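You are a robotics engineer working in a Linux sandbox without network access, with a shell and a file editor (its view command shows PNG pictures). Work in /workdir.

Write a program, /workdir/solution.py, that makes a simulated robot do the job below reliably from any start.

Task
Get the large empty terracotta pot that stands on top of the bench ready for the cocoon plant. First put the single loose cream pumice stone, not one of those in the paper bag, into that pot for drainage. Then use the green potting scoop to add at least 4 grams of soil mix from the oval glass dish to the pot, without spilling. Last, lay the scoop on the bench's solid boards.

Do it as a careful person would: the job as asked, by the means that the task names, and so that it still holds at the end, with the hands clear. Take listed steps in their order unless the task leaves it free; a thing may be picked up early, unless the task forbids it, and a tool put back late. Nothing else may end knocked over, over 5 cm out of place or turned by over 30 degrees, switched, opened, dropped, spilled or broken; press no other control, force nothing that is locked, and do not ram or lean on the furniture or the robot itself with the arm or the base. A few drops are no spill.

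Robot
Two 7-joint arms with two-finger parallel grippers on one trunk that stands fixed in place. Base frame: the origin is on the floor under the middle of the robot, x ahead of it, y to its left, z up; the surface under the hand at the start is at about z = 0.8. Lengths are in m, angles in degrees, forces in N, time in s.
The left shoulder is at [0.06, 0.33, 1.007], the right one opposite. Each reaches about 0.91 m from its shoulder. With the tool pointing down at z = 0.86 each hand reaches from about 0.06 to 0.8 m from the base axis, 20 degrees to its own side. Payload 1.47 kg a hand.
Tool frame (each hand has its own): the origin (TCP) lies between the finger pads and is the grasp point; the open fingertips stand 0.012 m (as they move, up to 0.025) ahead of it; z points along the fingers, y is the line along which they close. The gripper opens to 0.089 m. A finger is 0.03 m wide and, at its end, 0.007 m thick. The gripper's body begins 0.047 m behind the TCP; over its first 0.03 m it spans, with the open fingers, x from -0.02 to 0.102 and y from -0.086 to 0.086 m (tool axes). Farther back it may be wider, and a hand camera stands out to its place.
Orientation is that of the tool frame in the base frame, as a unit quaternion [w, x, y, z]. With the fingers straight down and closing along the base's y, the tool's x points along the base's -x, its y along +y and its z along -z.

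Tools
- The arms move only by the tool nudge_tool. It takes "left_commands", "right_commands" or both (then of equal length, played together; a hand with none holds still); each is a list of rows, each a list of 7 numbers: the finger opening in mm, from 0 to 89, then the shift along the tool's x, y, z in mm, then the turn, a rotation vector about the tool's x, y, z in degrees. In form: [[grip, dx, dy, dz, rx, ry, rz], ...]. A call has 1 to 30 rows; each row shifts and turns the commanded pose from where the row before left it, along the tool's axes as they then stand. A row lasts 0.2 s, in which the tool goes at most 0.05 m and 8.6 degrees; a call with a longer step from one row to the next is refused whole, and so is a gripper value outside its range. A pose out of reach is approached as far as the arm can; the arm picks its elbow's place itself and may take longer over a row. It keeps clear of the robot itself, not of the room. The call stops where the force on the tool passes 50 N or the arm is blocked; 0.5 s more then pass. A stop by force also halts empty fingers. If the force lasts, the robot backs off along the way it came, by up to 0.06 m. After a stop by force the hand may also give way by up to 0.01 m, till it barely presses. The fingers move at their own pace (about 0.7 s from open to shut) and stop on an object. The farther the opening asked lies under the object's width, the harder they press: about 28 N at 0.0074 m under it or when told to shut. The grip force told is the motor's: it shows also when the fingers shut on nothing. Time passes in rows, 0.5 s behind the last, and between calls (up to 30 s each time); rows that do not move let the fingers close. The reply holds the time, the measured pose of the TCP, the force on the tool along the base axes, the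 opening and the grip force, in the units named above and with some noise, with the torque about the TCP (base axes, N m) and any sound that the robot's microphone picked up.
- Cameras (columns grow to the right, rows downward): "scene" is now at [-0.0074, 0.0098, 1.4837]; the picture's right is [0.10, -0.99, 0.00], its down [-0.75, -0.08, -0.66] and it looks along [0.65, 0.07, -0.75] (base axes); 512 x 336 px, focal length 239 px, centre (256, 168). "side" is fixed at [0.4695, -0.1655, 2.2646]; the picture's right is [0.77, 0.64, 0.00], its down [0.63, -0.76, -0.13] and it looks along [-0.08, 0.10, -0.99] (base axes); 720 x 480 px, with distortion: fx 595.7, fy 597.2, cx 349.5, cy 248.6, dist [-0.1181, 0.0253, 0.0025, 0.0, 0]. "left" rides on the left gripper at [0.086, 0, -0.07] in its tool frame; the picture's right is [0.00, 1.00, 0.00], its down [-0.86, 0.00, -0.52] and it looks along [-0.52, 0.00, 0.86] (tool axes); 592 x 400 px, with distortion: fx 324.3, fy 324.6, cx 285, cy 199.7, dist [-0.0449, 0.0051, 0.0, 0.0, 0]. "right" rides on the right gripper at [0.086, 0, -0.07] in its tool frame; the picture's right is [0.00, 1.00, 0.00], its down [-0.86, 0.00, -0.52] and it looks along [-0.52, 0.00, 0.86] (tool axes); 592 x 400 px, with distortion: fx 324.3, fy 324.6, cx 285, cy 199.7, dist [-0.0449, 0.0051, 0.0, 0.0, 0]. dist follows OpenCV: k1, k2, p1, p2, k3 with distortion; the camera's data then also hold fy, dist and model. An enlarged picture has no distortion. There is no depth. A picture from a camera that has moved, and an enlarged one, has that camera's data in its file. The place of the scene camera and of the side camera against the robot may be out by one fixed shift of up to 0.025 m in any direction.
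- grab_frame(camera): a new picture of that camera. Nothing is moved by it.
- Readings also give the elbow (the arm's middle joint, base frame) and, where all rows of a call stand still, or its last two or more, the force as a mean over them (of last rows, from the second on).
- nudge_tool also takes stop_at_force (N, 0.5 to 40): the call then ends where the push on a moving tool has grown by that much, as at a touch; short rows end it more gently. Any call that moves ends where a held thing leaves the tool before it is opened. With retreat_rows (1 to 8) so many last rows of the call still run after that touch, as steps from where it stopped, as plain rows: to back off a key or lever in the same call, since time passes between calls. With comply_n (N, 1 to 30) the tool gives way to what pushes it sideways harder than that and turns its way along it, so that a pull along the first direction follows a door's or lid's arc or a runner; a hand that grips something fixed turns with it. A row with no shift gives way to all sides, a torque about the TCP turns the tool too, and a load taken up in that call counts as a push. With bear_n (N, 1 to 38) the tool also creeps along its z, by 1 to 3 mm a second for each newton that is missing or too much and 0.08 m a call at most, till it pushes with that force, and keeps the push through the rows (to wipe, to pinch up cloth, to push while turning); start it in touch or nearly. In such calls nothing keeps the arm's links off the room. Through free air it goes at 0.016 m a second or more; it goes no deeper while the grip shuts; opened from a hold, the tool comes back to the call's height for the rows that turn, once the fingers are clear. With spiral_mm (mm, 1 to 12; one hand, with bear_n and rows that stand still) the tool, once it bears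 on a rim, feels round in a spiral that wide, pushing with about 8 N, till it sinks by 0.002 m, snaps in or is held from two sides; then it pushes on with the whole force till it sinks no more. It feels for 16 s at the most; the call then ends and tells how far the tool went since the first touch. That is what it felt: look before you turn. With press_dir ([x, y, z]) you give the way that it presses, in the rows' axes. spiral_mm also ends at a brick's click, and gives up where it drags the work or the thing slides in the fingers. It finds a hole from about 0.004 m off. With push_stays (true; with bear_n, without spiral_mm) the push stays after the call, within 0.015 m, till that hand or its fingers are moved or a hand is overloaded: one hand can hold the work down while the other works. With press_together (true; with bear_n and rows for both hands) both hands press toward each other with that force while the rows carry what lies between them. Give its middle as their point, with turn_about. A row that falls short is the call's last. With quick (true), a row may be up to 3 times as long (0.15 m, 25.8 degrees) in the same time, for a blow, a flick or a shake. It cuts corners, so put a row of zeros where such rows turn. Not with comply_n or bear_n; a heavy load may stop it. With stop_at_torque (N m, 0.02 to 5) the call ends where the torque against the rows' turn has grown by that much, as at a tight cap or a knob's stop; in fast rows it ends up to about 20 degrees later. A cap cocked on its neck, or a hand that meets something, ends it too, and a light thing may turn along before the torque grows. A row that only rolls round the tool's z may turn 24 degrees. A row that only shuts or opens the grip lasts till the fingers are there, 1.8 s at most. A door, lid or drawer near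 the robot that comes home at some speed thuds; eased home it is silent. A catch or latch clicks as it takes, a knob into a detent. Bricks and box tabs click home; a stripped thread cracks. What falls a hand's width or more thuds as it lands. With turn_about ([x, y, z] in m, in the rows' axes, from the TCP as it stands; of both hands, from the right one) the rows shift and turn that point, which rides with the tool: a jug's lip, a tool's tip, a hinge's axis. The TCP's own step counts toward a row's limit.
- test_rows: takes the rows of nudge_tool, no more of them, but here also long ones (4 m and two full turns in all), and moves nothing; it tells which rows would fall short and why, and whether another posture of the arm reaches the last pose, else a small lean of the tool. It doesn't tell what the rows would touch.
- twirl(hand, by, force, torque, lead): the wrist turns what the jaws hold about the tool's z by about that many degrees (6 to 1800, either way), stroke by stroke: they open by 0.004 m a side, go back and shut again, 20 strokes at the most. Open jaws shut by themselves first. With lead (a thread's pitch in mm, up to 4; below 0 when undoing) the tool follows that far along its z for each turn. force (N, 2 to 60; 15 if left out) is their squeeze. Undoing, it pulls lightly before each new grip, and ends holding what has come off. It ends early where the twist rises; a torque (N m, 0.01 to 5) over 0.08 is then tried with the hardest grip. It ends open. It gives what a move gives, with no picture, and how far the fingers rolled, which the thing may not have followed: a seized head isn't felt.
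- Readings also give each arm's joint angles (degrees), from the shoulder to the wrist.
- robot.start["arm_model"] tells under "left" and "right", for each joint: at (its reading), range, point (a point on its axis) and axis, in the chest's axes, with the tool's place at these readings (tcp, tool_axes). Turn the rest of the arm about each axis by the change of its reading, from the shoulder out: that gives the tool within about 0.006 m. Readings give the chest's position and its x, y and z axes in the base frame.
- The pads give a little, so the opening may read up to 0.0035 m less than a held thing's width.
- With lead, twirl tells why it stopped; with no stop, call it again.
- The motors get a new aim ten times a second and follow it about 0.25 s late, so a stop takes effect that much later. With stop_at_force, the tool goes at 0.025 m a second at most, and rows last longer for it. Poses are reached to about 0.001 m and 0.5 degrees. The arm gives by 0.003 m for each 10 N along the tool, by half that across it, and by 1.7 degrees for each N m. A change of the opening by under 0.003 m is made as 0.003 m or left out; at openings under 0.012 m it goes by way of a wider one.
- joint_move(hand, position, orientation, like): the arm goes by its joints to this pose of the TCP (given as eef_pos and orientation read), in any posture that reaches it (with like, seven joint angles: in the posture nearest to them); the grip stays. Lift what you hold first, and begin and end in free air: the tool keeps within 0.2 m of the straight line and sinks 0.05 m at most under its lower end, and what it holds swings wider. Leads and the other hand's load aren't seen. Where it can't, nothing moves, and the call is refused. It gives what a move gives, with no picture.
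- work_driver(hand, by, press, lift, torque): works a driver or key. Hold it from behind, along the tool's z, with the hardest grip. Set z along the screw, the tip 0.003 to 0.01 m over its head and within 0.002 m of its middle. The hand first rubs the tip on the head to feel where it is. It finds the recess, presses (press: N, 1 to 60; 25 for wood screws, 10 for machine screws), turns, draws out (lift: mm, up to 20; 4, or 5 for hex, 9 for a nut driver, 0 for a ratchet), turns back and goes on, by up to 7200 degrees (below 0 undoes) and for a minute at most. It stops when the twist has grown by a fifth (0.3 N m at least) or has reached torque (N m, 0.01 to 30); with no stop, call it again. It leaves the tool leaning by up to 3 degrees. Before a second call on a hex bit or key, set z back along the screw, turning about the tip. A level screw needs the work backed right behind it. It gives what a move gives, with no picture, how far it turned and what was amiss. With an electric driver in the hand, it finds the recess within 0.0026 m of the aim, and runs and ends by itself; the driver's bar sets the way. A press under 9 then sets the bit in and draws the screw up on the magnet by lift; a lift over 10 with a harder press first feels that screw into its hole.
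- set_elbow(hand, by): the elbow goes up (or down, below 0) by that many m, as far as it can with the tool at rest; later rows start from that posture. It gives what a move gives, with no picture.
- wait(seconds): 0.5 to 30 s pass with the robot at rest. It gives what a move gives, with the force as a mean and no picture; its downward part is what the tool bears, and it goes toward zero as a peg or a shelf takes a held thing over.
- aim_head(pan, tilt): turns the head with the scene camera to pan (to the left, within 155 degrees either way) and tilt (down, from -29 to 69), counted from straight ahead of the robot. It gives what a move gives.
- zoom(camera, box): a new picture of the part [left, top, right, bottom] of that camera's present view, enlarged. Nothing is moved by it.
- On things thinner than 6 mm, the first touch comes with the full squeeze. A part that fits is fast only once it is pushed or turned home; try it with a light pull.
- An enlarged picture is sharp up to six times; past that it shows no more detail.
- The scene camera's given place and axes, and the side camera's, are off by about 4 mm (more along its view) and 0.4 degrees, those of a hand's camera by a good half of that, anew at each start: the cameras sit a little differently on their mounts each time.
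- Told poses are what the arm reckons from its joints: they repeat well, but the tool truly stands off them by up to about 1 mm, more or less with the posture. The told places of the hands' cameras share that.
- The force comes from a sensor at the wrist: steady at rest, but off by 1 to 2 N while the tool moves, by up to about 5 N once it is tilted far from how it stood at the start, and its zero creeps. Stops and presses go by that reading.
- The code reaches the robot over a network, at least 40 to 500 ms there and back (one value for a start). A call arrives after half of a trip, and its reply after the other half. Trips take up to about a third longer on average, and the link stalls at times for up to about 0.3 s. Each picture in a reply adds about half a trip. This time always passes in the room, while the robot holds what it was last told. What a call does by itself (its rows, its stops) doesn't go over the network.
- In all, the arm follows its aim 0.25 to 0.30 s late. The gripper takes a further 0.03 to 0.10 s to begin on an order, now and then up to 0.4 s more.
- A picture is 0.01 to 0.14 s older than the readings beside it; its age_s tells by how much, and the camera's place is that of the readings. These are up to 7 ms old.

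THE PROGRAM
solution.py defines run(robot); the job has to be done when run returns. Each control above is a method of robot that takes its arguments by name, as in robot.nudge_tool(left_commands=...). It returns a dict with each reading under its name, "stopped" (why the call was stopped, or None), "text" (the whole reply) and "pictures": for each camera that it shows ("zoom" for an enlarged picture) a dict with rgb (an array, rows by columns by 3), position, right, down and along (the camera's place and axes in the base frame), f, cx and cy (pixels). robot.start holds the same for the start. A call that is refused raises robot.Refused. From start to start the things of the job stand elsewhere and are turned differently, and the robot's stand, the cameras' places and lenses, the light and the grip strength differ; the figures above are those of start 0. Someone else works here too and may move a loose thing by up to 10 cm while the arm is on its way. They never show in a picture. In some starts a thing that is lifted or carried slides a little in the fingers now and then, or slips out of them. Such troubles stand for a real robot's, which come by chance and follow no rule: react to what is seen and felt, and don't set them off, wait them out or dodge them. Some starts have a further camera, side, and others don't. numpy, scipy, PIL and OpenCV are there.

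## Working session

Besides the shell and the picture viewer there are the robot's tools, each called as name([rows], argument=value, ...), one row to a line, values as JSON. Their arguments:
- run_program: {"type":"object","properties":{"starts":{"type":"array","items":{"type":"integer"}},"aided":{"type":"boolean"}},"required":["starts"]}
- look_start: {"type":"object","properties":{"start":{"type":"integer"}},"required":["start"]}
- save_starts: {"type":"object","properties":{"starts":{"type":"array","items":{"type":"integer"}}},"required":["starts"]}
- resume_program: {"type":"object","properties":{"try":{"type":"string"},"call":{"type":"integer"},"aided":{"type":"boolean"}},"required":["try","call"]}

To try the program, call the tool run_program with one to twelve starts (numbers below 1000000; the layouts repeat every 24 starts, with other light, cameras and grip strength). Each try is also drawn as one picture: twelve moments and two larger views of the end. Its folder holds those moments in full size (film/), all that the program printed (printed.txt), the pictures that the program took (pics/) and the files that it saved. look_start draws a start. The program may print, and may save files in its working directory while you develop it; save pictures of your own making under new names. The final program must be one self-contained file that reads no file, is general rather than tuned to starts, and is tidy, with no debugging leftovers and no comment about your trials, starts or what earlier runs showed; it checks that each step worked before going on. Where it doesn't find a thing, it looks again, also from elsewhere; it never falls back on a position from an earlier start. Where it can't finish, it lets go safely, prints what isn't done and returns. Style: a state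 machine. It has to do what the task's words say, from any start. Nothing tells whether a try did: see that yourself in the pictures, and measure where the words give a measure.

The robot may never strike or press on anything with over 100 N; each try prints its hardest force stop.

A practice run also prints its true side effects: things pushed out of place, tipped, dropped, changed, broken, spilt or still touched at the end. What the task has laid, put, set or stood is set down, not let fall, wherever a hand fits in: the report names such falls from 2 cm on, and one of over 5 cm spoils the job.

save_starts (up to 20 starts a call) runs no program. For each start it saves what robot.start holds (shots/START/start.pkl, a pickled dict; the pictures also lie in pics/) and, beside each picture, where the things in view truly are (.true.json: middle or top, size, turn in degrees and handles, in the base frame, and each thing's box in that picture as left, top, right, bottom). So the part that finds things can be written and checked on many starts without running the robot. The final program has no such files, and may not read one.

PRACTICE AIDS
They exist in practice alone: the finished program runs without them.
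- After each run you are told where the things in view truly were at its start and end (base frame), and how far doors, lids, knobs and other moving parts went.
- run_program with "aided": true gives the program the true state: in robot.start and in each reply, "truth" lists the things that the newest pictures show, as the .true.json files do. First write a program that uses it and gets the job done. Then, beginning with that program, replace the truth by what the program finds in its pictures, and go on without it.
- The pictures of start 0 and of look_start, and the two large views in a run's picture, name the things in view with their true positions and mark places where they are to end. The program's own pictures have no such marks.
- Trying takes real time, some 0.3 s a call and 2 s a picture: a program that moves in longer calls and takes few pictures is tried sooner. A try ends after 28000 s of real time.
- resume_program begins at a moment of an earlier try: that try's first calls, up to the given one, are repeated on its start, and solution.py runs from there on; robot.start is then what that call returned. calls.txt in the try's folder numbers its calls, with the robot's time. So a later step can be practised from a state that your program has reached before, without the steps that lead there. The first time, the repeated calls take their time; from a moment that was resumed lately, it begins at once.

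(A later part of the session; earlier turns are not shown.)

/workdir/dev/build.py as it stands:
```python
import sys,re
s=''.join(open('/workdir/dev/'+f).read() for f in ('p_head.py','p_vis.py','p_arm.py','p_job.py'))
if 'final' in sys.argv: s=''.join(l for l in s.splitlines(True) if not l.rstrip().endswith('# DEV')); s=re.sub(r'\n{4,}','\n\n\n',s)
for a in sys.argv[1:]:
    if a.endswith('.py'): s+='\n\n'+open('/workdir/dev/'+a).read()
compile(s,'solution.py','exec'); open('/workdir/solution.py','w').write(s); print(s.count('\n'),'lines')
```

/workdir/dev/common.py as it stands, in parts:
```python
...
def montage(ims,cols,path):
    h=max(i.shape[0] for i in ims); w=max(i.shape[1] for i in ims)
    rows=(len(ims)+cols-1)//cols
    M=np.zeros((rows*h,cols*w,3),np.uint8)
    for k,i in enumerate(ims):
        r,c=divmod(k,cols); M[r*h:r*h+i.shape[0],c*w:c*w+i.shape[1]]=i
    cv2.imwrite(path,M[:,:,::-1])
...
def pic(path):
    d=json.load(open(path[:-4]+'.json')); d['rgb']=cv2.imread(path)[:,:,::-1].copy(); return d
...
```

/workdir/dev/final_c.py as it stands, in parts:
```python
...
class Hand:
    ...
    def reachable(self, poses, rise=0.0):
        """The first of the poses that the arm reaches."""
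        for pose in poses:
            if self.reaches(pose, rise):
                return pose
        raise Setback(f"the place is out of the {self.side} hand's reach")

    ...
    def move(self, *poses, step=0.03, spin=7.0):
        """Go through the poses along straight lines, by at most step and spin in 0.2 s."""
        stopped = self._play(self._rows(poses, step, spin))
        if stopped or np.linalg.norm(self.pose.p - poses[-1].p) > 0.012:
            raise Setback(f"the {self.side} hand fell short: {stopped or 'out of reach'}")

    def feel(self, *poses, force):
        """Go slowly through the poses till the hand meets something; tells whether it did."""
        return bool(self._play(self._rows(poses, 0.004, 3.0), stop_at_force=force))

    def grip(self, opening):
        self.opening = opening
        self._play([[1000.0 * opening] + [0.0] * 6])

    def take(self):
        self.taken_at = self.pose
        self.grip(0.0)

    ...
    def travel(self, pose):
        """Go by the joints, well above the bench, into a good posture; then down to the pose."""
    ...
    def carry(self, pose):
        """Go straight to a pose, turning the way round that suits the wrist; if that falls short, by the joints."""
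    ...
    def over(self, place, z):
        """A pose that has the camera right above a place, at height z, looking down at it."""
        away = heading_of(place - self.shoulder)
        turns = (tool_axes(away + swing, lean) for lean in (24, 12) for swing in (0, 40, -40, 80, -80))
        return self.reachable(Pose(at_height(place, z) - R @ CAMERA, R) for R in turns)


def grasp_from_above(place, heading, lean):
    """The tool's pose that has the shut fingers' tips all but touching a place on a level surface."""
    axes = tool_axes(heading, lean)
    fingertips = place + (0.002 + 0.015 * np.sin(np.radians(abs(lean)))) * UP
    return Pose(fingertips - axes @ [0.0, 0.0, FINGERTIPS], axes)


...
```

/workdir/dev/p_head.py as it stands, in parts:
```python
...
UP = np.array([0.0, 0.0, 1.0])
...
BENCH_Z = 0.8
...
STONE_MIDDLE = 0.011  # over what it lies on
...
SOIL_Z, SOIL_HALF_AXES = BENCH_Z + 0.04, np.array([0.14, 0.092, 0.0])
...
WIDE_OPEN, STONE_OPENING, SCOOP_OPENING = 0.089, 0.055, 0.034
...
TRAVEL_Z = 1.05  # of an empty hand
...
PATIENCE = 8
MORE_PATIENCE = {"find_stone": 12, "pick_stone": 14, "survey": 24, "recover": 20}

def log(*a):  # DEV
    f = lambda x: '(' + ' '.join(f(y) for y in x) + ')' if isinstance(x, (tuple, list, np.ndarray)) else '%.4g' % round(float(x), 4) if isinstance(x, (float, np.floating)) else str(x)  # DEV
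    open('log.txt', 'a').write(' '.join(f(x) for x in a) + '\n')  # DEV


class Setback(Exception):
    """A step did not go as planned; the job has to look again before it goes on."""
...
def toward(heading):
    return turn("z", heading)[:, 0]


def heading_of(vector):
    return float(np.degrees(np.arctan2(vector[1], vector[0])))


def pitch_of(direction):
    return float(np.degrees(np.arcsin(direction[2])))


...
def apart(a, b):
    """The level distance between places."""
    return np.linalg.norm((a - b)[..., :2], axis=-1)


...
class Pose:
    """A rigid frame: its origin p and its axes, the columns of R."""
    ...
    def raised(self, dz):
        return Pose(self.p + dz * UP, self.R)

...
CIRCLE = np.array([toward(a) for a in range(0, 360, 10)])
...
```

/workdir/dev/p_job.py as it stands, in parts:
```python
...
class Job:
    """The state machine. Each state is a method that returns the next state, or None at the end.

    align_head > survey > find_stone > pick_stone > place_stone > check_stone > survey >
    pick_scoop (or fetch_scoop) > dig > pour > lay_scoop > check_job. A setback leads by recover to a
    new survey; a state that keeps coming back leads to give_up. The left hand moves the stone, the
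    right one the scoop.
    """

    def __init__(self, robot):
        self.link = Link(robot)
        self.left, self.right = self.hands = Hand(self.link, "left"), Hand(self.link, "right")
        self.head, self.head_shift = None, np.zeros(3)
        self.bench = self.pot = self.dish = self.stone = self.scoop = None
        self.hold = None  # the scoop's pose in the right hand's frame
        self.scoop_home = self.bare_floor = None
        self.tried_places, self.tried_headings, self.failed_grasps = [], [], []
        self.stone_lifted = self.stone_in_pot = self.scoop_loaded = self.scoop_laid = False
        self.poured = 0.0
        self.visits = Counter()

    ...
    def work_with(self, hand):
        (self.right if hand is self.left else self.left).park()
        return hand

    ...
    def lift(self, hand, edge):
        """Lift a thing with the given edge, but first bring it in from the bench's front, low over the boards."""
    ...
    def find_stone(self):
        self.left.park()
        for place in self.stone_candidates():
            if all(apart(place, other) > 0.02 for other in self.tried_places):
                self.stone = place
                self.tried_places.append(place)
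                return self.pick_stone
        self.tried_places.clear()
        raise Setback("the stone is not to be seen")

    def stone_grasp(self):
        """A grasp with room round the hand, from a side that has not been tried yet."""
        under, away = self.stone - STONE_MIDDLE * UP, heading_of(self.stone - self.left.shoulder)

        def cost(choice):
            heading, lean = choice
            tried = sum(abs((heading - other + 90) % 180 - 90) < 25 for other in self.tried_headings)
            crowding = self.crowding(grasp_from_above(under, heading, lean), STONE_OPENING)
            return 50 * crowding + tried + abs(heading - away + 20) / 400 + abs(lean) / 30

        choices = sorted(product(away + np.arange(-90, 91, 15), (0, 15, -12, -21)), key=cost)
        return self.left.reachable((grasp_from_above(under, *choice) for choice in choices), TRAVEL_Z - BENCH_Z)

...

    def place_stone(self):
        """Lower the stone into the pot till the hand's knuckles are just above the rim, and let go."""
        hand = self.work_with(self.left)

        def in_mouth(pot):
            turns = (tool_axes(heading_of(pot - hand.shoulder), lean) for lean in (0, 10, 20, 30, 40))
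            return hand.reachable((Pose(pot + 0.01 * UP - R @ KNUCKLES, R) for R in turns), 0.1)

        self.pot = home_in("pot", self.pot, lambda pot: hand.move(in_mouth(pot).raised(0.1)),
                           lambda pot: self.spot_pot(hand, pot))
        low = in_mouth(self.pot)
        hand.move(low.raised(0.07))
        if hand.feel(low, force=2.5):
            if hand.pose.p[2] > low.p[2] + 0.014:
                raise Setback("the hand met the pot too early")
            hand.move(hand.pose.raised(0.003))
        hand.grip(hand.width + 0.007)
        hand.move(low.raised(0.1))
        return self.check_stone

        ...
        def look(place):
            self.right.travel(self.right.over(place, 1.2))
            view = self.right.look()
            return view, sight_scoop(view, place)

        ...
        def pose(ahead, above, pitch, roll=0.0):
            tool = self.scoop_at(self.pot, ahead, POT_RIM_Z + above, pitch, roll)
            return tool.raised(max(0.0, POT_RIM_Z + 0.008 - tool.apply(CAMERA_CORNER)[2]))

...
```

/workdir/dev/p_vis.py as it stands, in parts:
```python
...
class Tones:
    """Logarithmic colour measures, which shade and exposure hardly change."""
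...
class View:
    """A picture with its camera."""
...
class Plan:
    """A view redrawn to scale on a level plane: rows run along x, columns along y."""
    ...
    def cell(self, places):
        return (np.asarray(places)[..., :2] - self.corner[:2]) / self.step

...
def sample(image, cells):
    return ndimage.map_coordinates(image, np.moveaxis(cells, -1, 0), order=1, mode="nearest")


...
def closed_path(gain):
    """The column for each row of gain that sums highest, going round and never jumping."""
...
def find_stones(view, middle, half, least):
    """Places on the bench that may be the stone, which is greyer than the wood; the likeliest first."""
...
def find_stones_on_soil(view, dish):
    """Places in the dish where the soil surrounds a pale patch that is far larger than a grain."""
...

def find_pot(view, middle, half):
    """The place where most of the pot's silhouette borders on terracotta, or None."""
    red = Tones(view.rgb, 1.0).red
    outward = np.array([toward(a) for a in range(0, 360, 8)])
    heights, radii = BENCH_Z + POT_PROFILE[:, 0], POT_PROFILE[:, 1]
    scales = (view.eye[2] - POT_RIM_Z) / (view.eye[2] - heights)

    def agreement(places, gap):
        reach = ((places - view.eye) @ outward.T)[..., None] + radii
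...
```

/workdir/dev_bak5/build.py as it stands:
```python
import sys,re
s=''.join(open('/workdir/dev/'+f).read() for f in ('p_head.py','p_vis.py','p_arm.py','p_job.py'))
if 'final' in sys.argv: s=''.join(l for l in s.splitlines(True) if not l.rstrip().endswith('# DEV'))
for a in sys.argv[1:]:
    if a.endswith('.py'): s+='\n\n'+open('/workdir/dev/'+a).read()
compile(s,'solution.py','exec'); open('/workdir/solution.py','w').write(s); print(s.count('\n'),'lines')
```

```bash
cd /workdir/dev; sed -n 260,510p p_job.py; cat sheet.py; head -30 q12.py
```

```text
                raise Setback("the hand met the pot too early")
            hand.move(hand.pose.raised(0.003))
        hand.grip(hand.width + 0.007)
        hand.move(low.raised(0.1))
        return self.check_stone

    def spot_pot(self, hand, near):
        """The pot's place as the hand's camera sees it, or else the head's."""
        seen = find_pot(hand.look(), near, 0.14)
        return find_pot(self.head_view(), near, 0.25) if seen is None else seen

    def look_into_pot(self):
        hand = self.work_with(self.left)
        hand.rise(0.98)
        hand.grip(WIDE_OPEN)
        self.pot = home_in("pot", self.pot, lambda pot: hand.travel(hand.over(pot, 1.12)),
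                           lambda pot: self.spot_pot(hand, pot))
        return PotFloor(hand.look(), self.pot)

    def check_stone(self):
        self.bare_floor = self.look_into_pot()
        log('stone area', 1e4 * self.bare_floor.stone_area())  # DEV
        self.stone_in_pot, self.stone_lifted = self.bare_floor.stone_area() > STONE_IN_POT, False
        return self.survey

    # ---- the scoop

    def locate_scoop(self):
        """The exact pose of the scoop, which lies on the boards under the right hand."""
        view = self.right.look()
        rough = find_scoop(view, self.scoop.p, 0.22, 0.45)  # the view may show only a part of it
        if rough is None:
            raise Setback("the scoop is not where it was")
        scoop = fit_scoop(view, rough, SLACK_ON_BOARDS)[0]
        return lying_scoop(scoop.p, heading_of(scoop.R[:, 0]))

    def locate_fallen_scoop(self):
        """The pose of a scoop that may lie on or in something, from two views by the right hand."""
        def look(place):
            self.right.travel(self.right.over(place, 1.2))
            view = self.right.look()
            return view, sight_scoop(view, place)

        for place in ([self.scoop.p] if self.scoop else []) + [self.pot, self.dish.p]:
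            with suppress(Setback):
                view, sight = look(place)
                across = toward(heading_of(sight[1] - sight[0]) + 90)
                across *= np.sign(across @ (view.eye - sight[1]))
                other_view, other_sight = look(view.eye - 0.08 * across)
                return triangulate_scoop([view, other_view], [sight, other_sight])
        return self.search(find_scoop, "scoop", self.head_view())

    def check_hold(self):
        """See how the scoop sits in the fingers now. Gives the area of soil in its bowl."""
        view, tool = self.right.look(), self.right.pose
        scoop, share = fit_scoop(view, tool @ self.hold, SLACK_IN_HAND)
        h = tool.inverse() @ scoop; log('hold', share, h.p, np.degrees(np.arcsin(h.R[2, 0])), np.degrees(np.arcsin(h.R[1, 2])), 'load', 1e4 * soil_in_bowl(view, scoop, tool))  # DEV
        if share < 0.35 or not self.right.holds:
            raise Setback("the scoop does not sit in the fingers as it should")
        self.hold = tool.inverse() @ scoop
        return soil_in_bowl(view, scoop, tool)

    def scoop_at(self, place, ahead, z, pitch, roll=0.0):
        """The tool's pose that has the scoop's tip at height z, so far ahead of a place."""
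        axes = scoop_axes(SCOOP_HEADING, pitch, roll)
        tip = at_height(place + ahead * toward(SCOOP_HEADING), z)
        return Pose(tip - axes @ SCOOP_TIP, axes) @ self.hold.inverse()

    def digging_lean(self, scoop):
        """The lean for a grasp to dig with; None if the scoop does not lie free, or is out of such reach."""
        if self.clearance(scoop.apply(SCOOP_OUTLINE)).min() > 0:
            for margin, lean in product(GRASP_MARGINS, SCOOP_LEANS):
                grasp = scoop_grasp(scoop, lean)
                if not self.crowding(grasp, SCOOP_OPENING, margin) and self.right.reaches(grasp, 0.22):
                    return lean
        return None

    def take_scoop(self, grasp):
        hand = self.right
        self.failed_grasps.append(grasp)
        if hand.feel(grasp.raised(-0.008), force=4) and hand.pose.p[2] > grasp.p[2] + 0.008:
            raise Setback("the fingers met something on their way down")
        hand.move(hand.pose.raised(0.002))
        hand.take()
        if not hand.holds or hand.width > 0.014:
            hand.grip(SCOOP_OPENING)
            raise Setback("the fingers did not close on the scoop")
        self.failed_grasps.pop()
        self.hold, self.scoop_laid = hand.pose.inverse() @ self.scoop, False
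        if self.scoop_home is None:
            self.scoop_home = self.scoop.p
        self.lift(hand, self.scoop.apply(SCOOP_OUTLINE))

    def pick_scoop(self):
        hand = self.work_with(self.right)
        lean = self.scoop and self.digging_lean(self.scoop)
        log('lean', lean)  # DEV
        if not lean:
            return self.fetch_scoop
        hand.grip(WIDE_OPEN)
        hand.travel(scoop_grasp(self.scoop, lean).raised(0.2))
        for height in (0.07, 0.03):
            aimed, self.scoop = self.scoop, self.locate_scoop()
            log('scoop at', self.scoop.p, heading_of(self.scoop.R[:, 0]))  # DEV
            if apart(aimed.apply(SCOOP_OUTLINE), self.scoop.apply(SCOOP_OUTLINE)).max() > 0.035:
                return self.pick_scoop
            hand.opening = SCOOP_OPENING
            hand.move(scoop_grasp(self.scoop, lean).raised(height))
        self.take_scoop(scoop_grasp(self.scoop, lean))
        return self.next_step()

    def fetch_scoop(self):
        """Take a scoop that lies awkwardly wherever the hand has room; unless that suits digging, lay it down anew."""
        hand = self.work_with(self.right)
        hand.grip(WIDE_OPEN)
        self.scoop = self.locate_fallen_scoop()
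        choices = product((SCOOP_GRASP, *SPARE_GRASPS), SCOOP_LEANS + SPARE_LEANS)
        grasps = {scoop_grasp(self.scoop, lean, spot): (spot, lean) for spot, lean in choices}
        grasp = hand.reachable(sorted(grasps, key=lambda pose: self.crowding(pose, SCOOP_OPENING, 0.0)), 0.15)
        spot, lean = grasps[grasp]
        log('fetch', spot, lean, self.crowding(grasp, SCOOP_OPENING))  # DEV
        hand.grip(SCOOP_OPENING)
        hand.travel(grasp.raised(0.08))
        self.take_scoop(grasp)
        return self.next_step() if spot == SCOOP_GRASP and lean in SCOOP_LEANS else self.lay_scoop

    def spot_dish(self, near):
        dish = find_dish(self.head_view(), near, 0.35)
        self.dish = dish or self.dish
        return dish and dish.p

    def dig(self):
        """Draw the scoop through the soil, and rock off over the dish whatever sits loosely."""
        hand = self.work_with(self.right)
        hand.carry(self.scoop_at(self.dish.p, 0.0, CARRY_Z, 0))
        for z, aside in STROKES:
            self.check_hold()
            middle = home_in("dish", self.dish.p, lambda dish: hand.move(self.scoop_at(dish, -0.04, 0.915, -25)),
                             self.spot_dish)
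            at = middle + aside * toward(SCOOP_HEADING + 90)
            hand.move(self.scoop_at(at, -0.06, 0.885, -35))
            self.scoop_loaded = True
            stroke = [(-0.055, z + 0.022, -35), (-0.03, z + 0.002, -35), (0.005, z, -28)]
            hand.feel(*(self.scoop_at(at, *point) for point in stroke), force=8)
            out = [(0.015, 0.85, -20), (0.02, 0.89, -8), (0.02, 0.915, 0)]
            hand.move(*(self.scoop_at(at, *point) for point in out), step=0.006, spin=3)
            self.check_hold()
            rocks = [(0, 22), (0, -22), (-18, 0), (0, 22), (0, -22), (0, 0)]
            hand.move(*(self.scoop_at(at, 0.02, 0.915, *rock) for rock in rocks), spin=6)
            load = self.check_hold()
            if load + self.poured >= ENOUGH:
                break
        if load <= EMPTY:
            raise Setback("the scoop came up empty")
        self.carry_over(self.dish.p)
        return self.pour

    def carry_over(self, place):
        self.right.move(self.scoop_at(place, 0.03, CARRY_Z, 0), step=0.016, spin=2)

    def pour(self):
        """Tip the scoop over the middle of the pot's mouth till its bowl is seen to be empty."""
        def pose(ahead, above, pitch, roll=0.0):
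            tool = self.scoop_at(self.pot, ahead, POT_RIM_Z + above, pitch, roll)
            return tool.raised(max(0.0, POT_RIM_Z + 0.008 - tool.apply(CAMERA_CORNER)[2]))

        hand = self.right
        self.pot = home_in("pot", self.pot, self.carry_over, lambda pot: self.spot_pot(hand, pot))
        load = self.check_hold()
        way = [(0.02, 0.018, -20), (0.008, -0.005, -40), (-0.003, -0.015, -60), (-0.008, -0.015, -80)]
        hand.move(*(pose(*point) for point in way), step=0.005, spin=3)
        for pitch in (-100, -108, -115):
            hand.move(*(pose(-0.012, -0.012, pitch, roll) for roll in (0, 15, -15, 0)), step=0.012, spin=5)
            left_over = self.check_hold()
            if left_over <= EMPTY:
                break
        self.poured, self.scoop_loaded = self.poured + load - left_over, left_over > EMPTY
        hand.move(pose(-0.005, 0.02, -80), pose(0.01, 0.045, -45), pose(0.03, 0.06, -10))
        if self.scoop_loaded:
            raise Setback("soil stays in the scoop")
        return self.next_step()

    def resting_places(self):
        """Poses of the scoop on bare boards, clear of everything and handy; near where it lay first."""
        places = grid(self.scoop_home, 0.3, 0.015).reshape(-1, 3)
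        rated = []
        for heading in (60, 90, 30, 120):
            points = places[:, None] + SCOOP_OUTLINE[::8] @ turn("z", heading).T
            room = np.minimum(self.bench.room_at(points), self.clearance(points)).min(1)
            costs = apart(places, self.scoop_home) - 10 * np.minimum(room, 0.045) + abs(heading - 60) / 1000
            rated += [(costs[k], k, heading) for k in np.flatnonzero(room > 0.015)]
        rests = (lying_scoop(places[k], heading) for _, k, heading in sorted(rated))
        return filter(self.digging_lean, rests)

    def lay_scoop(self):
        hand = self.work_with(self.right)
        tools = (rest @ self.hold.inverse() for rest in self.resting_places())
        down = hand.reachable((tool for tool in tools if not self.crowding(tool, SCOOP_OPENING)), 0.2)
        self.scoop = down @ self.hold
        hand.carry(down.raised(CARRY_Z - SCOOP_REST_Z))
        hand.move(down.raised(0.05))
        with suppress(Setback):  # an odd grasp may hide the scoop; the touch tells enough then
            self.check_hold()
        down = self.scoop @ self.hold.inverse()
        hand.move(down.raised(0.03))
        if not hand.feel(down.raised(-0.015), force=2.5) or hand.pose.p[2] > down.p[2] + 0.024:
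            raise Setback("the scoop did not come to rest on the boards")
        hand.grip(SCOOP_OPENING)
        hand.move(hand.pose.raised(0.03), step=0.01)
        hand.opening = WIDE_OPEN
        hand.move(down.raised(0.18))
        self.scoop = self.locate_scoop()
        if self.bench.room_at(self.scoop.apply(SCOOP_OUTLINE)).min() <= 0:
            raise Setback("the scoop does not lie on the bare boards")
        self.scoop_laid = True
        return self.next_step()

    # ---- the end

    def check_job(self):
        soil = self.look_into_pot().soil_area(self.bare_floor)
        print('soil area %.1f' % (1e4 * soil), 'poured %.1f' % (1e4 * self.poured), {k: n for k, n in self.visits.items() if n > 1})  # DEV
        if soil < ENOUGH_IN_POT:
            self.poured = 0.0
            raise Setback("there is too little soil in the pot")
        self.left.park()
        print("Done: the stone and the soil mix are in the pot, and the scoop lies on the bench.")
        return None

    def give_up(self):
        """Put what the hands hold back where it was taken from, park them, and tell what is left to do."""
        for hand in self.hands:
            for step in (hand.put_back, hand.park):
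                try:
                    step()
                except Setback as setback:
                    print(f"give_up: {setback}")
        steps = {"the stone is not in the pot": self.stone_in_pot,
                 "the pot is not seen to hold 4 g of soil mix": self.poured >= ENOUGH,
                 "the scoop has not been laid on the boards": self.scoop_laid}
        missing = [text for text, done in steps.items() if not done] or ["the result could not be checked"]
        print(f"Not done: {'; '.join(missing)}.")
        return None


def run(robot):
    Job(robot).run()
import sys
from PIL import Image, ImageDraw
out,cols=sys.argv[1],int(sys.argv[2]); files=sys.argv[3:]
W,H=444,300
S=Image.new('RGB',(W*cols,H*((len(files)+cols-1)//cols)))
for i,f in enumerate(files):
    im=Image.open(f).convert('RGB').resize((W,H)); ImageDraw.Draw(im).text((5,5),f.split('runs/')[-1],fill=(255,0,255)); S.paste(im,(W*(i%cols),H*(i//cols)))
S.save(out)
import sys,os,importlib.util
from common import *
os.makedirs('/tmp/q',exist_ok=True); os.chdir('/tmp/q')
spec=importlib.util.spec_from_file_location('S','/workdir/solution.py'); S=importlib.util.module_from_spec(spec); spec.loader.exec_module(S)
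S.log=lambda *a: print(*[np.round(x,3) if not isinstance(x,str) else x for x in a])
d='/workdir/runs/039_start390/pics/'
def V(n):
    try: return S.View(pic(d+n+'.png'))
    except Exception: return S.View(pic(d+n))
for n in ('100_scene','106_scene','108_scene'):
    print(n); S.find_scoop(V(n),S.WORK_MIDDLE,S.WORK_HALF)
for n in ('103_right','105_right'):
    v=V(n); print(n,np.round(v.eye,3))
    try: print(S.sight_scoop(v,np.array([0.471,-0.194,0.898])))
    except S.Setback as e: print(e)
```

```bash
cd /workdir/dev; cat common.py | head -40; for s in 405 122 129 98 352 387 392 394 396 403; do echo $s; ls ../runs/044_start$s/pics | grep -v json | tail -3 | tr '\n' ' '; grep stone ../runs/044_start$s/printed.txt | head -3; done; python sheet.py /tmp/tops.png 4 $(for s in 405 122 129 98 352 387 392 394 396 403; do ls ../runs/044_start$s/pics/*zoom.png | tail -1; done)
```

```text
import pickle, json, glob, numpy as np, cv2
def load(s):
    st=pickle.load(open(f'/workdir/shots/{s}/start.pkl','rb'))
    tr={}
    for f in glob.glob(f'/workdir/shots/{s}/pics/*.true.json'):
        for t in json.load(open(f))['things']:
            tr.setdefault(t['name'],t)
    return st,tr
def montage(ims,cols,path):
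    h=max(i.shape[0] for i in ims); w=max(i.shape[1] for i in ims)
    rows=(len(ims)+cols-1)//cols
    M=np.zeros((rows*h,cols*w,3),np.uint8)
    for k,i in enumerate(ims):
        r,c=divmod(k,cols); M[r*h:r*h+i.shape[0],c*w:c*w+i.shape[1]]=i
    cv2.imwrite(path,M[:,:,::-1])
def pk(s,n,run='014'):
    d=pickle.load(open(f'/workdir/runs/{run}_start{s}/{n}.pkl','rb'))
    t=d.get('truth') or []; t=t['things'] if isinstance(t,dict) else t
    return d['pic'],d['state'],{x['name']:x for x in t}
def pic(path):
    d=json.load(open(path[:-4]+'.json')); d['rgb']=cv2.imread(path)[:,:,::-1].copy(); return d
def calls(run):
    return [l.split() for l in open(run+'/calls.txt')]
405
011_zoom.png 015_left.png 016_zoom.png stone 0.3040048442316659 0.5017227673458025 0.811 0.3034 0.5122 1.0603
122
011_zoom.png 015_left.png 016_zoom.png stone 0.3464934042354514 0.27353320417135263 0.811 0.3516 0.2796 1.0603
129
010_zoom.png 014_left.png 015_zoom.png stone 0.5352213602762829 0.18198504794359008 0.811 0.5349 0.1873 1.0594
98
010_zoom.png 014_left.png 015_zoom.png stone 0.34460186576516666 0.27593676374830833 0.811 0.3421 0.277 1.0599
352
011_zoom.png 015_left.png 016_zoom.png stone 0.5674415446814473 0.3981668389149928 0.811 0.5696 0.4021 1.0599
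387
011_zoom.png 015_left.png 016_zoom.png stone 0.5169187510925292 0.5290778828439415 0.811 0.5248 0.5305 1.0602
392
011_zoom.png 015_left.png 016_zoom.png stone 0.5349380935916817 0.4362461532476465 0.811 0.537 0.4292 1.0605
394
011_zoom.png 015_left.png 016_zoom.png stone 0.5206832037185529 0.44900079151353856 0.811 0.52 0.4511 1.0604
396
011_zoom.png 015_left.png 016_zoom.png stone 0.4109500263792838 0.4578651639216801 0.811 0.4125 0.4624 1.059
403
010_zoom.png 014_left.png 015_zoom.png stone 0.2620297370666187 0.3202531354287055 0.811 0.2611 0.3235 1.0603
```

View /tmp/tops.png

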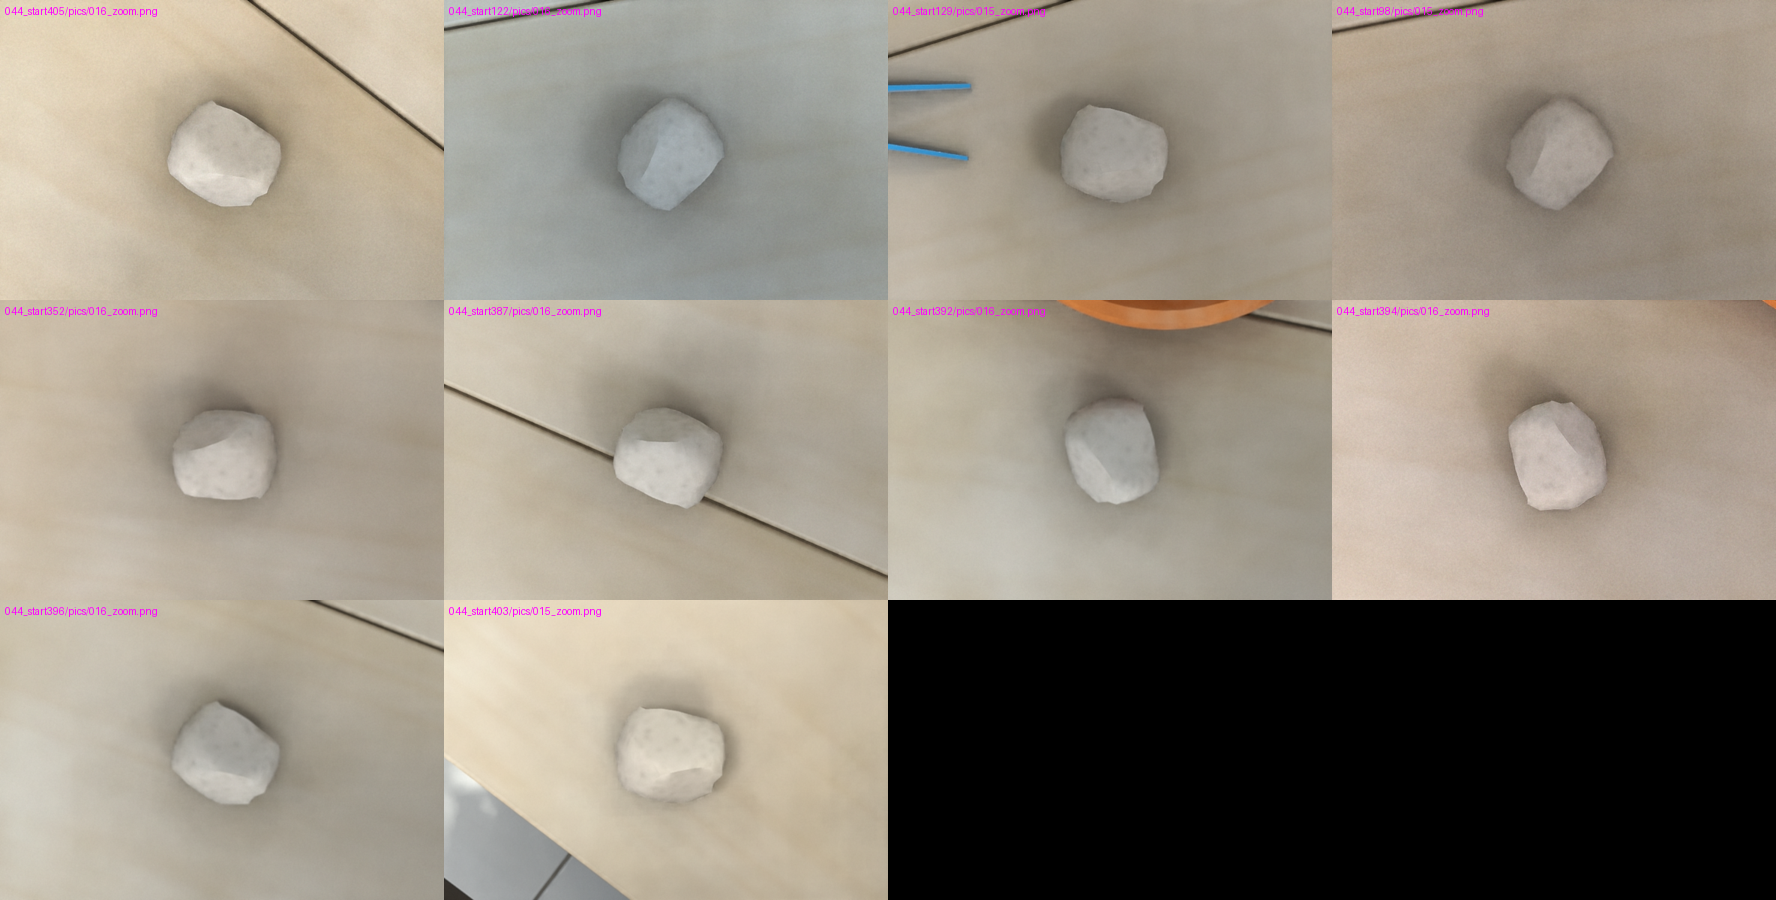

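```bash
cd /workdir/dev; cat > q14.py <<'E'
exec(open('q12.py').read().split("d='/workdir")[0])
from scipy import ndimage
yaws={405:88,122:-63,129:48,98:-63,352:-92,387:-99,392:17,394:-158,396:68,403:108}
def stone_outline(view, stone):
    plan = S.Plan(view, stone, 0.03, 0.00025)
    tones = S.Tones(plan.rgb, 1.5)
    spokes = np.array([S.toward(a) for a in range(0, 360, 2)])
    web = stone + spokes[:, None] * np.arange(0.008, 0.02, plan.step)[:, None]
    light, yellow = (np.gradient(S.sample(t, plan.cell(web)), axis=1) for t in (tones.light, tones.yellow))
    rim = S.closed_path(np.minimum(np.abs(light), 0.02) + 2 * yellow)
    return web[np.arange(len(rim)), rim], plan
ims=[]
for s,y in yaws.items():
    d=f'/workdir/runs/044_start{s}/'
    st=np.array([float(x) for x in [l for l in open(d+'printed.txt') if l.startswith('stone')][0].split()[1:4]])
    row=[]
    for f in (sorted(glob.glob(d+'pics/*zoom.png'))[-1], sorted(glob.glob(d+'pics/*left.png'))[-1]):
        v=S.View(pic(f)); o,plan=stone_outline(v,st)
        hs=np.arange(0,180,5); w=np.array([np.ptp(o@S.toward(h)) for h in hs])
        sm=ndimage.uniform_filter1d(w,7,mode='wrap')
        row.append('%4d %.1f %.1f | sm %4d'%((hs[w.argmin()]-y)%180, 1e3*w.min(),1e3*w.max(),(hs[sm.argmin()]-y)%180))
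        if 'zoom' in f: prof=' '.join('%.1f'%(1e3*np.ptp(o@S.toward(y+h))) for h in range(0,180,10))
        im=np.clip(plan.rgb,0,255).astype(np.uint8).copy()
        for c in plan.cell(o): im[int(round(c[0])),int(round(c[1]))]=(255,0,0)
        ims.append(im)
    print(s,*row,prof,sep='   ')
montage(ims,6,'/tmp/o.png')
E
python q14.py
```

```text
405     97 24.6 30.7 | sm  102    102 25.3 30.7 | sm  102   29.5 29.5 29.6 30.1 30.7 30.7 30.3 29.2 27.4 25.3 24.7 25.6 27.1 28.1 29.1 29.6 29.7 29.4
122     93 24.6 29.7 | sm   98     98 25.9 29.6 | sm   98   27.9 28.3 28.5 28.9 29.5 29.6 29.0 27.8 25.8 24.7 24.7 25.4 26.8 27.8 28.7 29.2 29.2 28.6
129     97 24.2 30.0 | sm  102     97 24.9 30.5 | sm   97   29.4 29.3 29.2 29.6 30.0 30.0 29.7 28.6 26.7 24.9 24.2 25.3 26.5 27.5 28.7 29.4 29.5 29.2
98     98 24.1 29.5 | sm   98     93 25.4 30.5 | sm  103   28.4 28.1 27.9 28.8 29.3 29.5 29.2 28.1 26.1 24.6 24.4 25.6 26.8 27.7 29.0 29.4 29.4 28.7
352     97 24.4 30.2 | sm  102     97 25.0 30.5 | sm  102   28.0 28.2 28.5 29.6 30.2 30.2 30.1 29.1 27.2 25.3 24.6 25.3 26.6 27.6 28.4 28.9 28.7 28.2
387     99 24.5 30.0 | sm   99     99 24.7 30.0 | sm   99   28.3 28.2 28.7 29.6 29.9 30.0 29.8 28.8 27.1 25.3 24.5 25.3 26.8 27.9 28.6 29.1 29.2 28.7
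392     98 24.0 28.5 | sm   98     98 25.1 29.7 | sm  103   27.7 27.8 27.6 28.1 28.5 28.1 27.9 27.3 26.2 24.6 24.0 24.9 26.1 27.0 28.0 28.4 28.1 27.5
394     98 24.3 30.5 | sm   98     98 25.2 30.9 | sm   98   29.5 29.5 29.5 29.8 30.3 30.5 30.2 29.1 27.2 25.3 24.4 25.4 26.9 28.0 29.3 29.9 29.9 29.3
396     97 24.0 29.7 | sm  102     92 24.9 29.5 | sm   97   28.0 27.9 28.1 28.7 29.3 29.7 29.5 28.4 26.5 24.5 24.1 24.9 26.2 27.3 28.3 28.9 28.9 28.5
403     97 24.2 30.2 | sm  102     97 24.7 30.5 | sm  102   29.2 29.1 29.0 29.7 30.2 30.2 30.0 28.9 27.0 25.3 24.3 25.3 26.5 27.4 28.9 29.6 29.7 29.4
```

View /tmp/o.png

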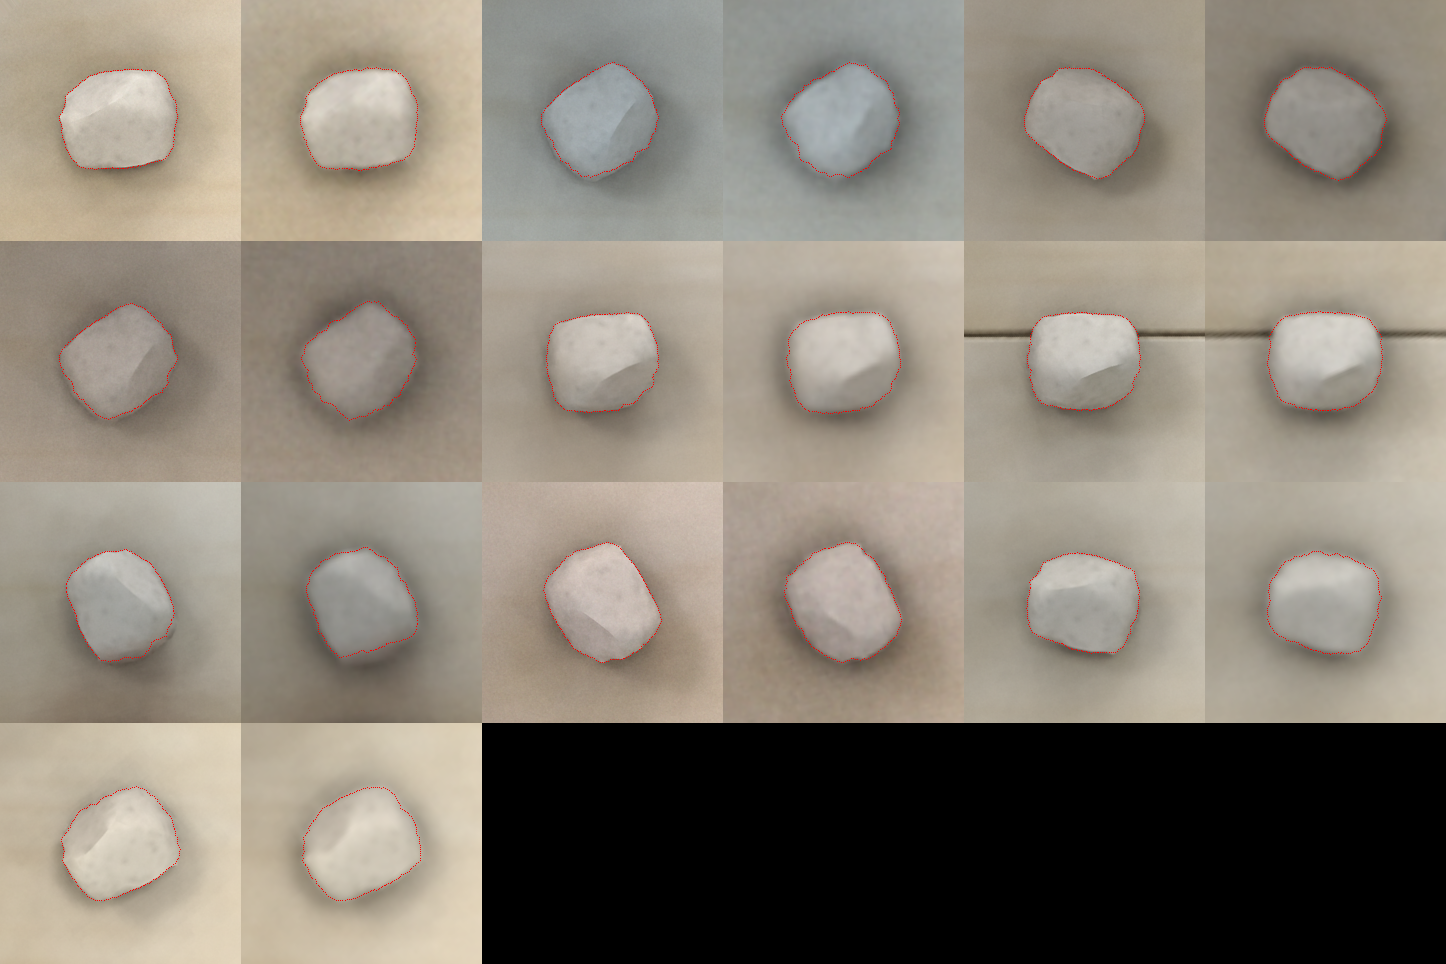

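```bash
cd /workdir/dev; for f in head vis arm job; do cp p_$f.py p_$f.c; done
python - <<'E'
import re
v=open('p_vis.py').read()
v=v.replace('''def find_pot(view, middle, half):''','''def stone_heading(view, stone):
    """The heading of the stone's two long, flat sides, from its outline as seen from above."""
    plan = Plan(view, stone, 0.03, 0.00025)
    tones = Tones(plan.rgb, 1.5)
    spokes = np.array([toward(a) for a in range(0, 360, 2)])
    web = stone + spokes[:, None] * np.arange(0.008, 0.02, plan.step)[:, None]
    light, yellow = (np.gradient(sample(tone, plan.cell(web)), axis=1) for tone in (tones.light, tones.yellow))
    rim = web[np.arange(len(web)), closed_path(np.minimum(np.abs(light), 0.02) + 2 * yellow)]
    widths = ndimage.uniform_filter1d(np.ptp(rim @ spokes.T, axis=0), 9, mode="wrap")
    log('stone widths', 1e3 * widths.min(), 1e3 * widths.max(), heading_of(spokes[widths.argmin()]))  # DEV
    return heading_of(spokes[widths.argmin()]) + 90


def find_pot(view, middle, half):''',1)
open('p_vis.py','w').write(v)
j=open('p_job.py').read()
a=j.index('    def stone_grasp(self):'); b=j.index('    def place_stone(self):')
j=j[:a]+'''    def spot_stone(self, view, likeness):
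        """The stone's place as the left hand's camera sees it."""
        on_soil = self.stone[2] > SOIL_Z
        seen = find_stones_on_soil(view, self.dish) if on_soil else find_stones(view, self.stone, 0.15, likeness)
        if not seen:
            raise Setback("the stone is not where it seemed to be")
        self.tried_places.clear()
        return seen[0]

    def size_stone(self):
        """See from right above how the stone is turned: taken across its corners, it is squeezed out."""
        hand = self.work_with(self.left)
        hand.travel(hand.over(self.stone, 1.09))
        view = hand.look()
        aimed, self.stone = self.stone, self.spot_stone(view, 0.46)
        if apart(aimed, self.stone) > 0.04:
            return self.size_stone
        self.stone_heading = stone_heading(view, self.stone)
        return self.pick_stone

    def stone_grasp(self):
        """A grasp on the stone's flat sides, with room round the hand, that has not been tried yet."""
        under, handy = self.stone - STONE_MIDDLE * UP, heading_of(self.stone - self.left.shoulder) - 20

        def cost(choice):
            heading, lean = choice
            askew = np.radians(heading - self.stone_heading)
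            poor_hold = abs(np.sin(2 * askew)) + 0.6 * abs(np.sin(askew))
            tried = sum(abs((heading - other + 90) % 180 - 90) < 25 for other in self.tried_headings)
            crowding = self.crowding(grasp_from_above(under, heading, lean), STONE_OPENING)
            return 50 * crowding + tried + poor_hold + abs(heading - handy) / 400 + abs(lean) / 30

        headings = handy + (self.stone_heading - handy) % 10 + np.arange(-110, 110, 10)
        choices = sorted(product(headings, (0, 15, -12, -21)), key=cost)
        return self.left.reachable((grasp_from_above(under, *choice) for choice in choices), TRAVEL_Z - BENCH_Z)

    def pick_stone(self):
        hand, grasp = self.left, self.stone_grasp()
        log('stone grasp', (heading_of(grasp.R[:, 0]) - self.stone_heading + 90) % 180 - 90, heading_of(grasp.R[:, 0]) - heading_of(self.stone - hand.shoulder), pitch_of(grasp.R[:, 0]), self.crowding(grasp, STONE_OPENING))  # DEV
        hand.grip(STONE_OPENING)
        hand.travel(grasp.raised(0.16))
        for likeness, height in ((0.46, 0.075), (0.28, 0.04)):
            aimed, self.stone = self.stone, self.spot_stone(hand.look(), likeness)
            if apart(aimed, self.stone) > 0.03:
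                return self.size_stone
            grasp = Pose(grasp.p + self.stone - aimed, grasp.R)
            hand.move(grasp.raised(height))
        self.tried_headings.append(heading_of(grasp.R[:, 0]))
        if hand.feel(grasp, force=5) and hand.pose.p[2] > grasp.p[2] + (0.015 if self.stone[2] > SOIL_Z else 0.005):
            raise Setback("the fingers met something on their way down")
        hand.take()
        log('stone width', hand.width)  # DEV
        if not 0.016 < hand.width < 0.036:
            hand.grip(STONE_OPENING)
            raise Setback("the fingers did not close on the stone")
        self.tried_headings.clear()
        self.stone_lifted = True
        self.lift(hand, self.stone + 0.02 * CIRCLE)
        return self.place_stone

'''+j[b:]
j=j.replace('''                self.tried_places.append(place)
                return self.pick_stone''','''                self.tried_places.append(place)
                return self.size_stone''')
j=j.replace('lambda pot: hand.move(in_mouth(pot).raised(0.1))','lambda pot: hand.carry(in_mouth(pot).raised(0.1))')
j=j.replace('self.bench = self.pot = self.dish = self.stone = self.scoop = None','self.bench = self.pot = self.dish = self.stone = self.stone_heading = self.scoop = None')
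j=j.replace('''    align_head > survey > find_stone > pick_stone > place_stone > check_stone > survey >
''','''    align_head > survey > find_stone > size_stone > pick_stone > place_stone > check_stone > survey >
''')
open('p_job.py','w').write(j)
h=open('p_head.py').read()
h=h.replace('{"find_stone": 12, "pick_stone": 14,','{"find_stone": 12, "size_stone": 16, "pick_stone": 12,')
open('p_head.py','w').write(h)
E
cat > f_stone.py <<'E'
def run(robot):
    job = Job(robot)
    job.pick_scoop = lambda: None
    job.run()
E
python build.py f_stone.py
```

```text
1311 lines
```

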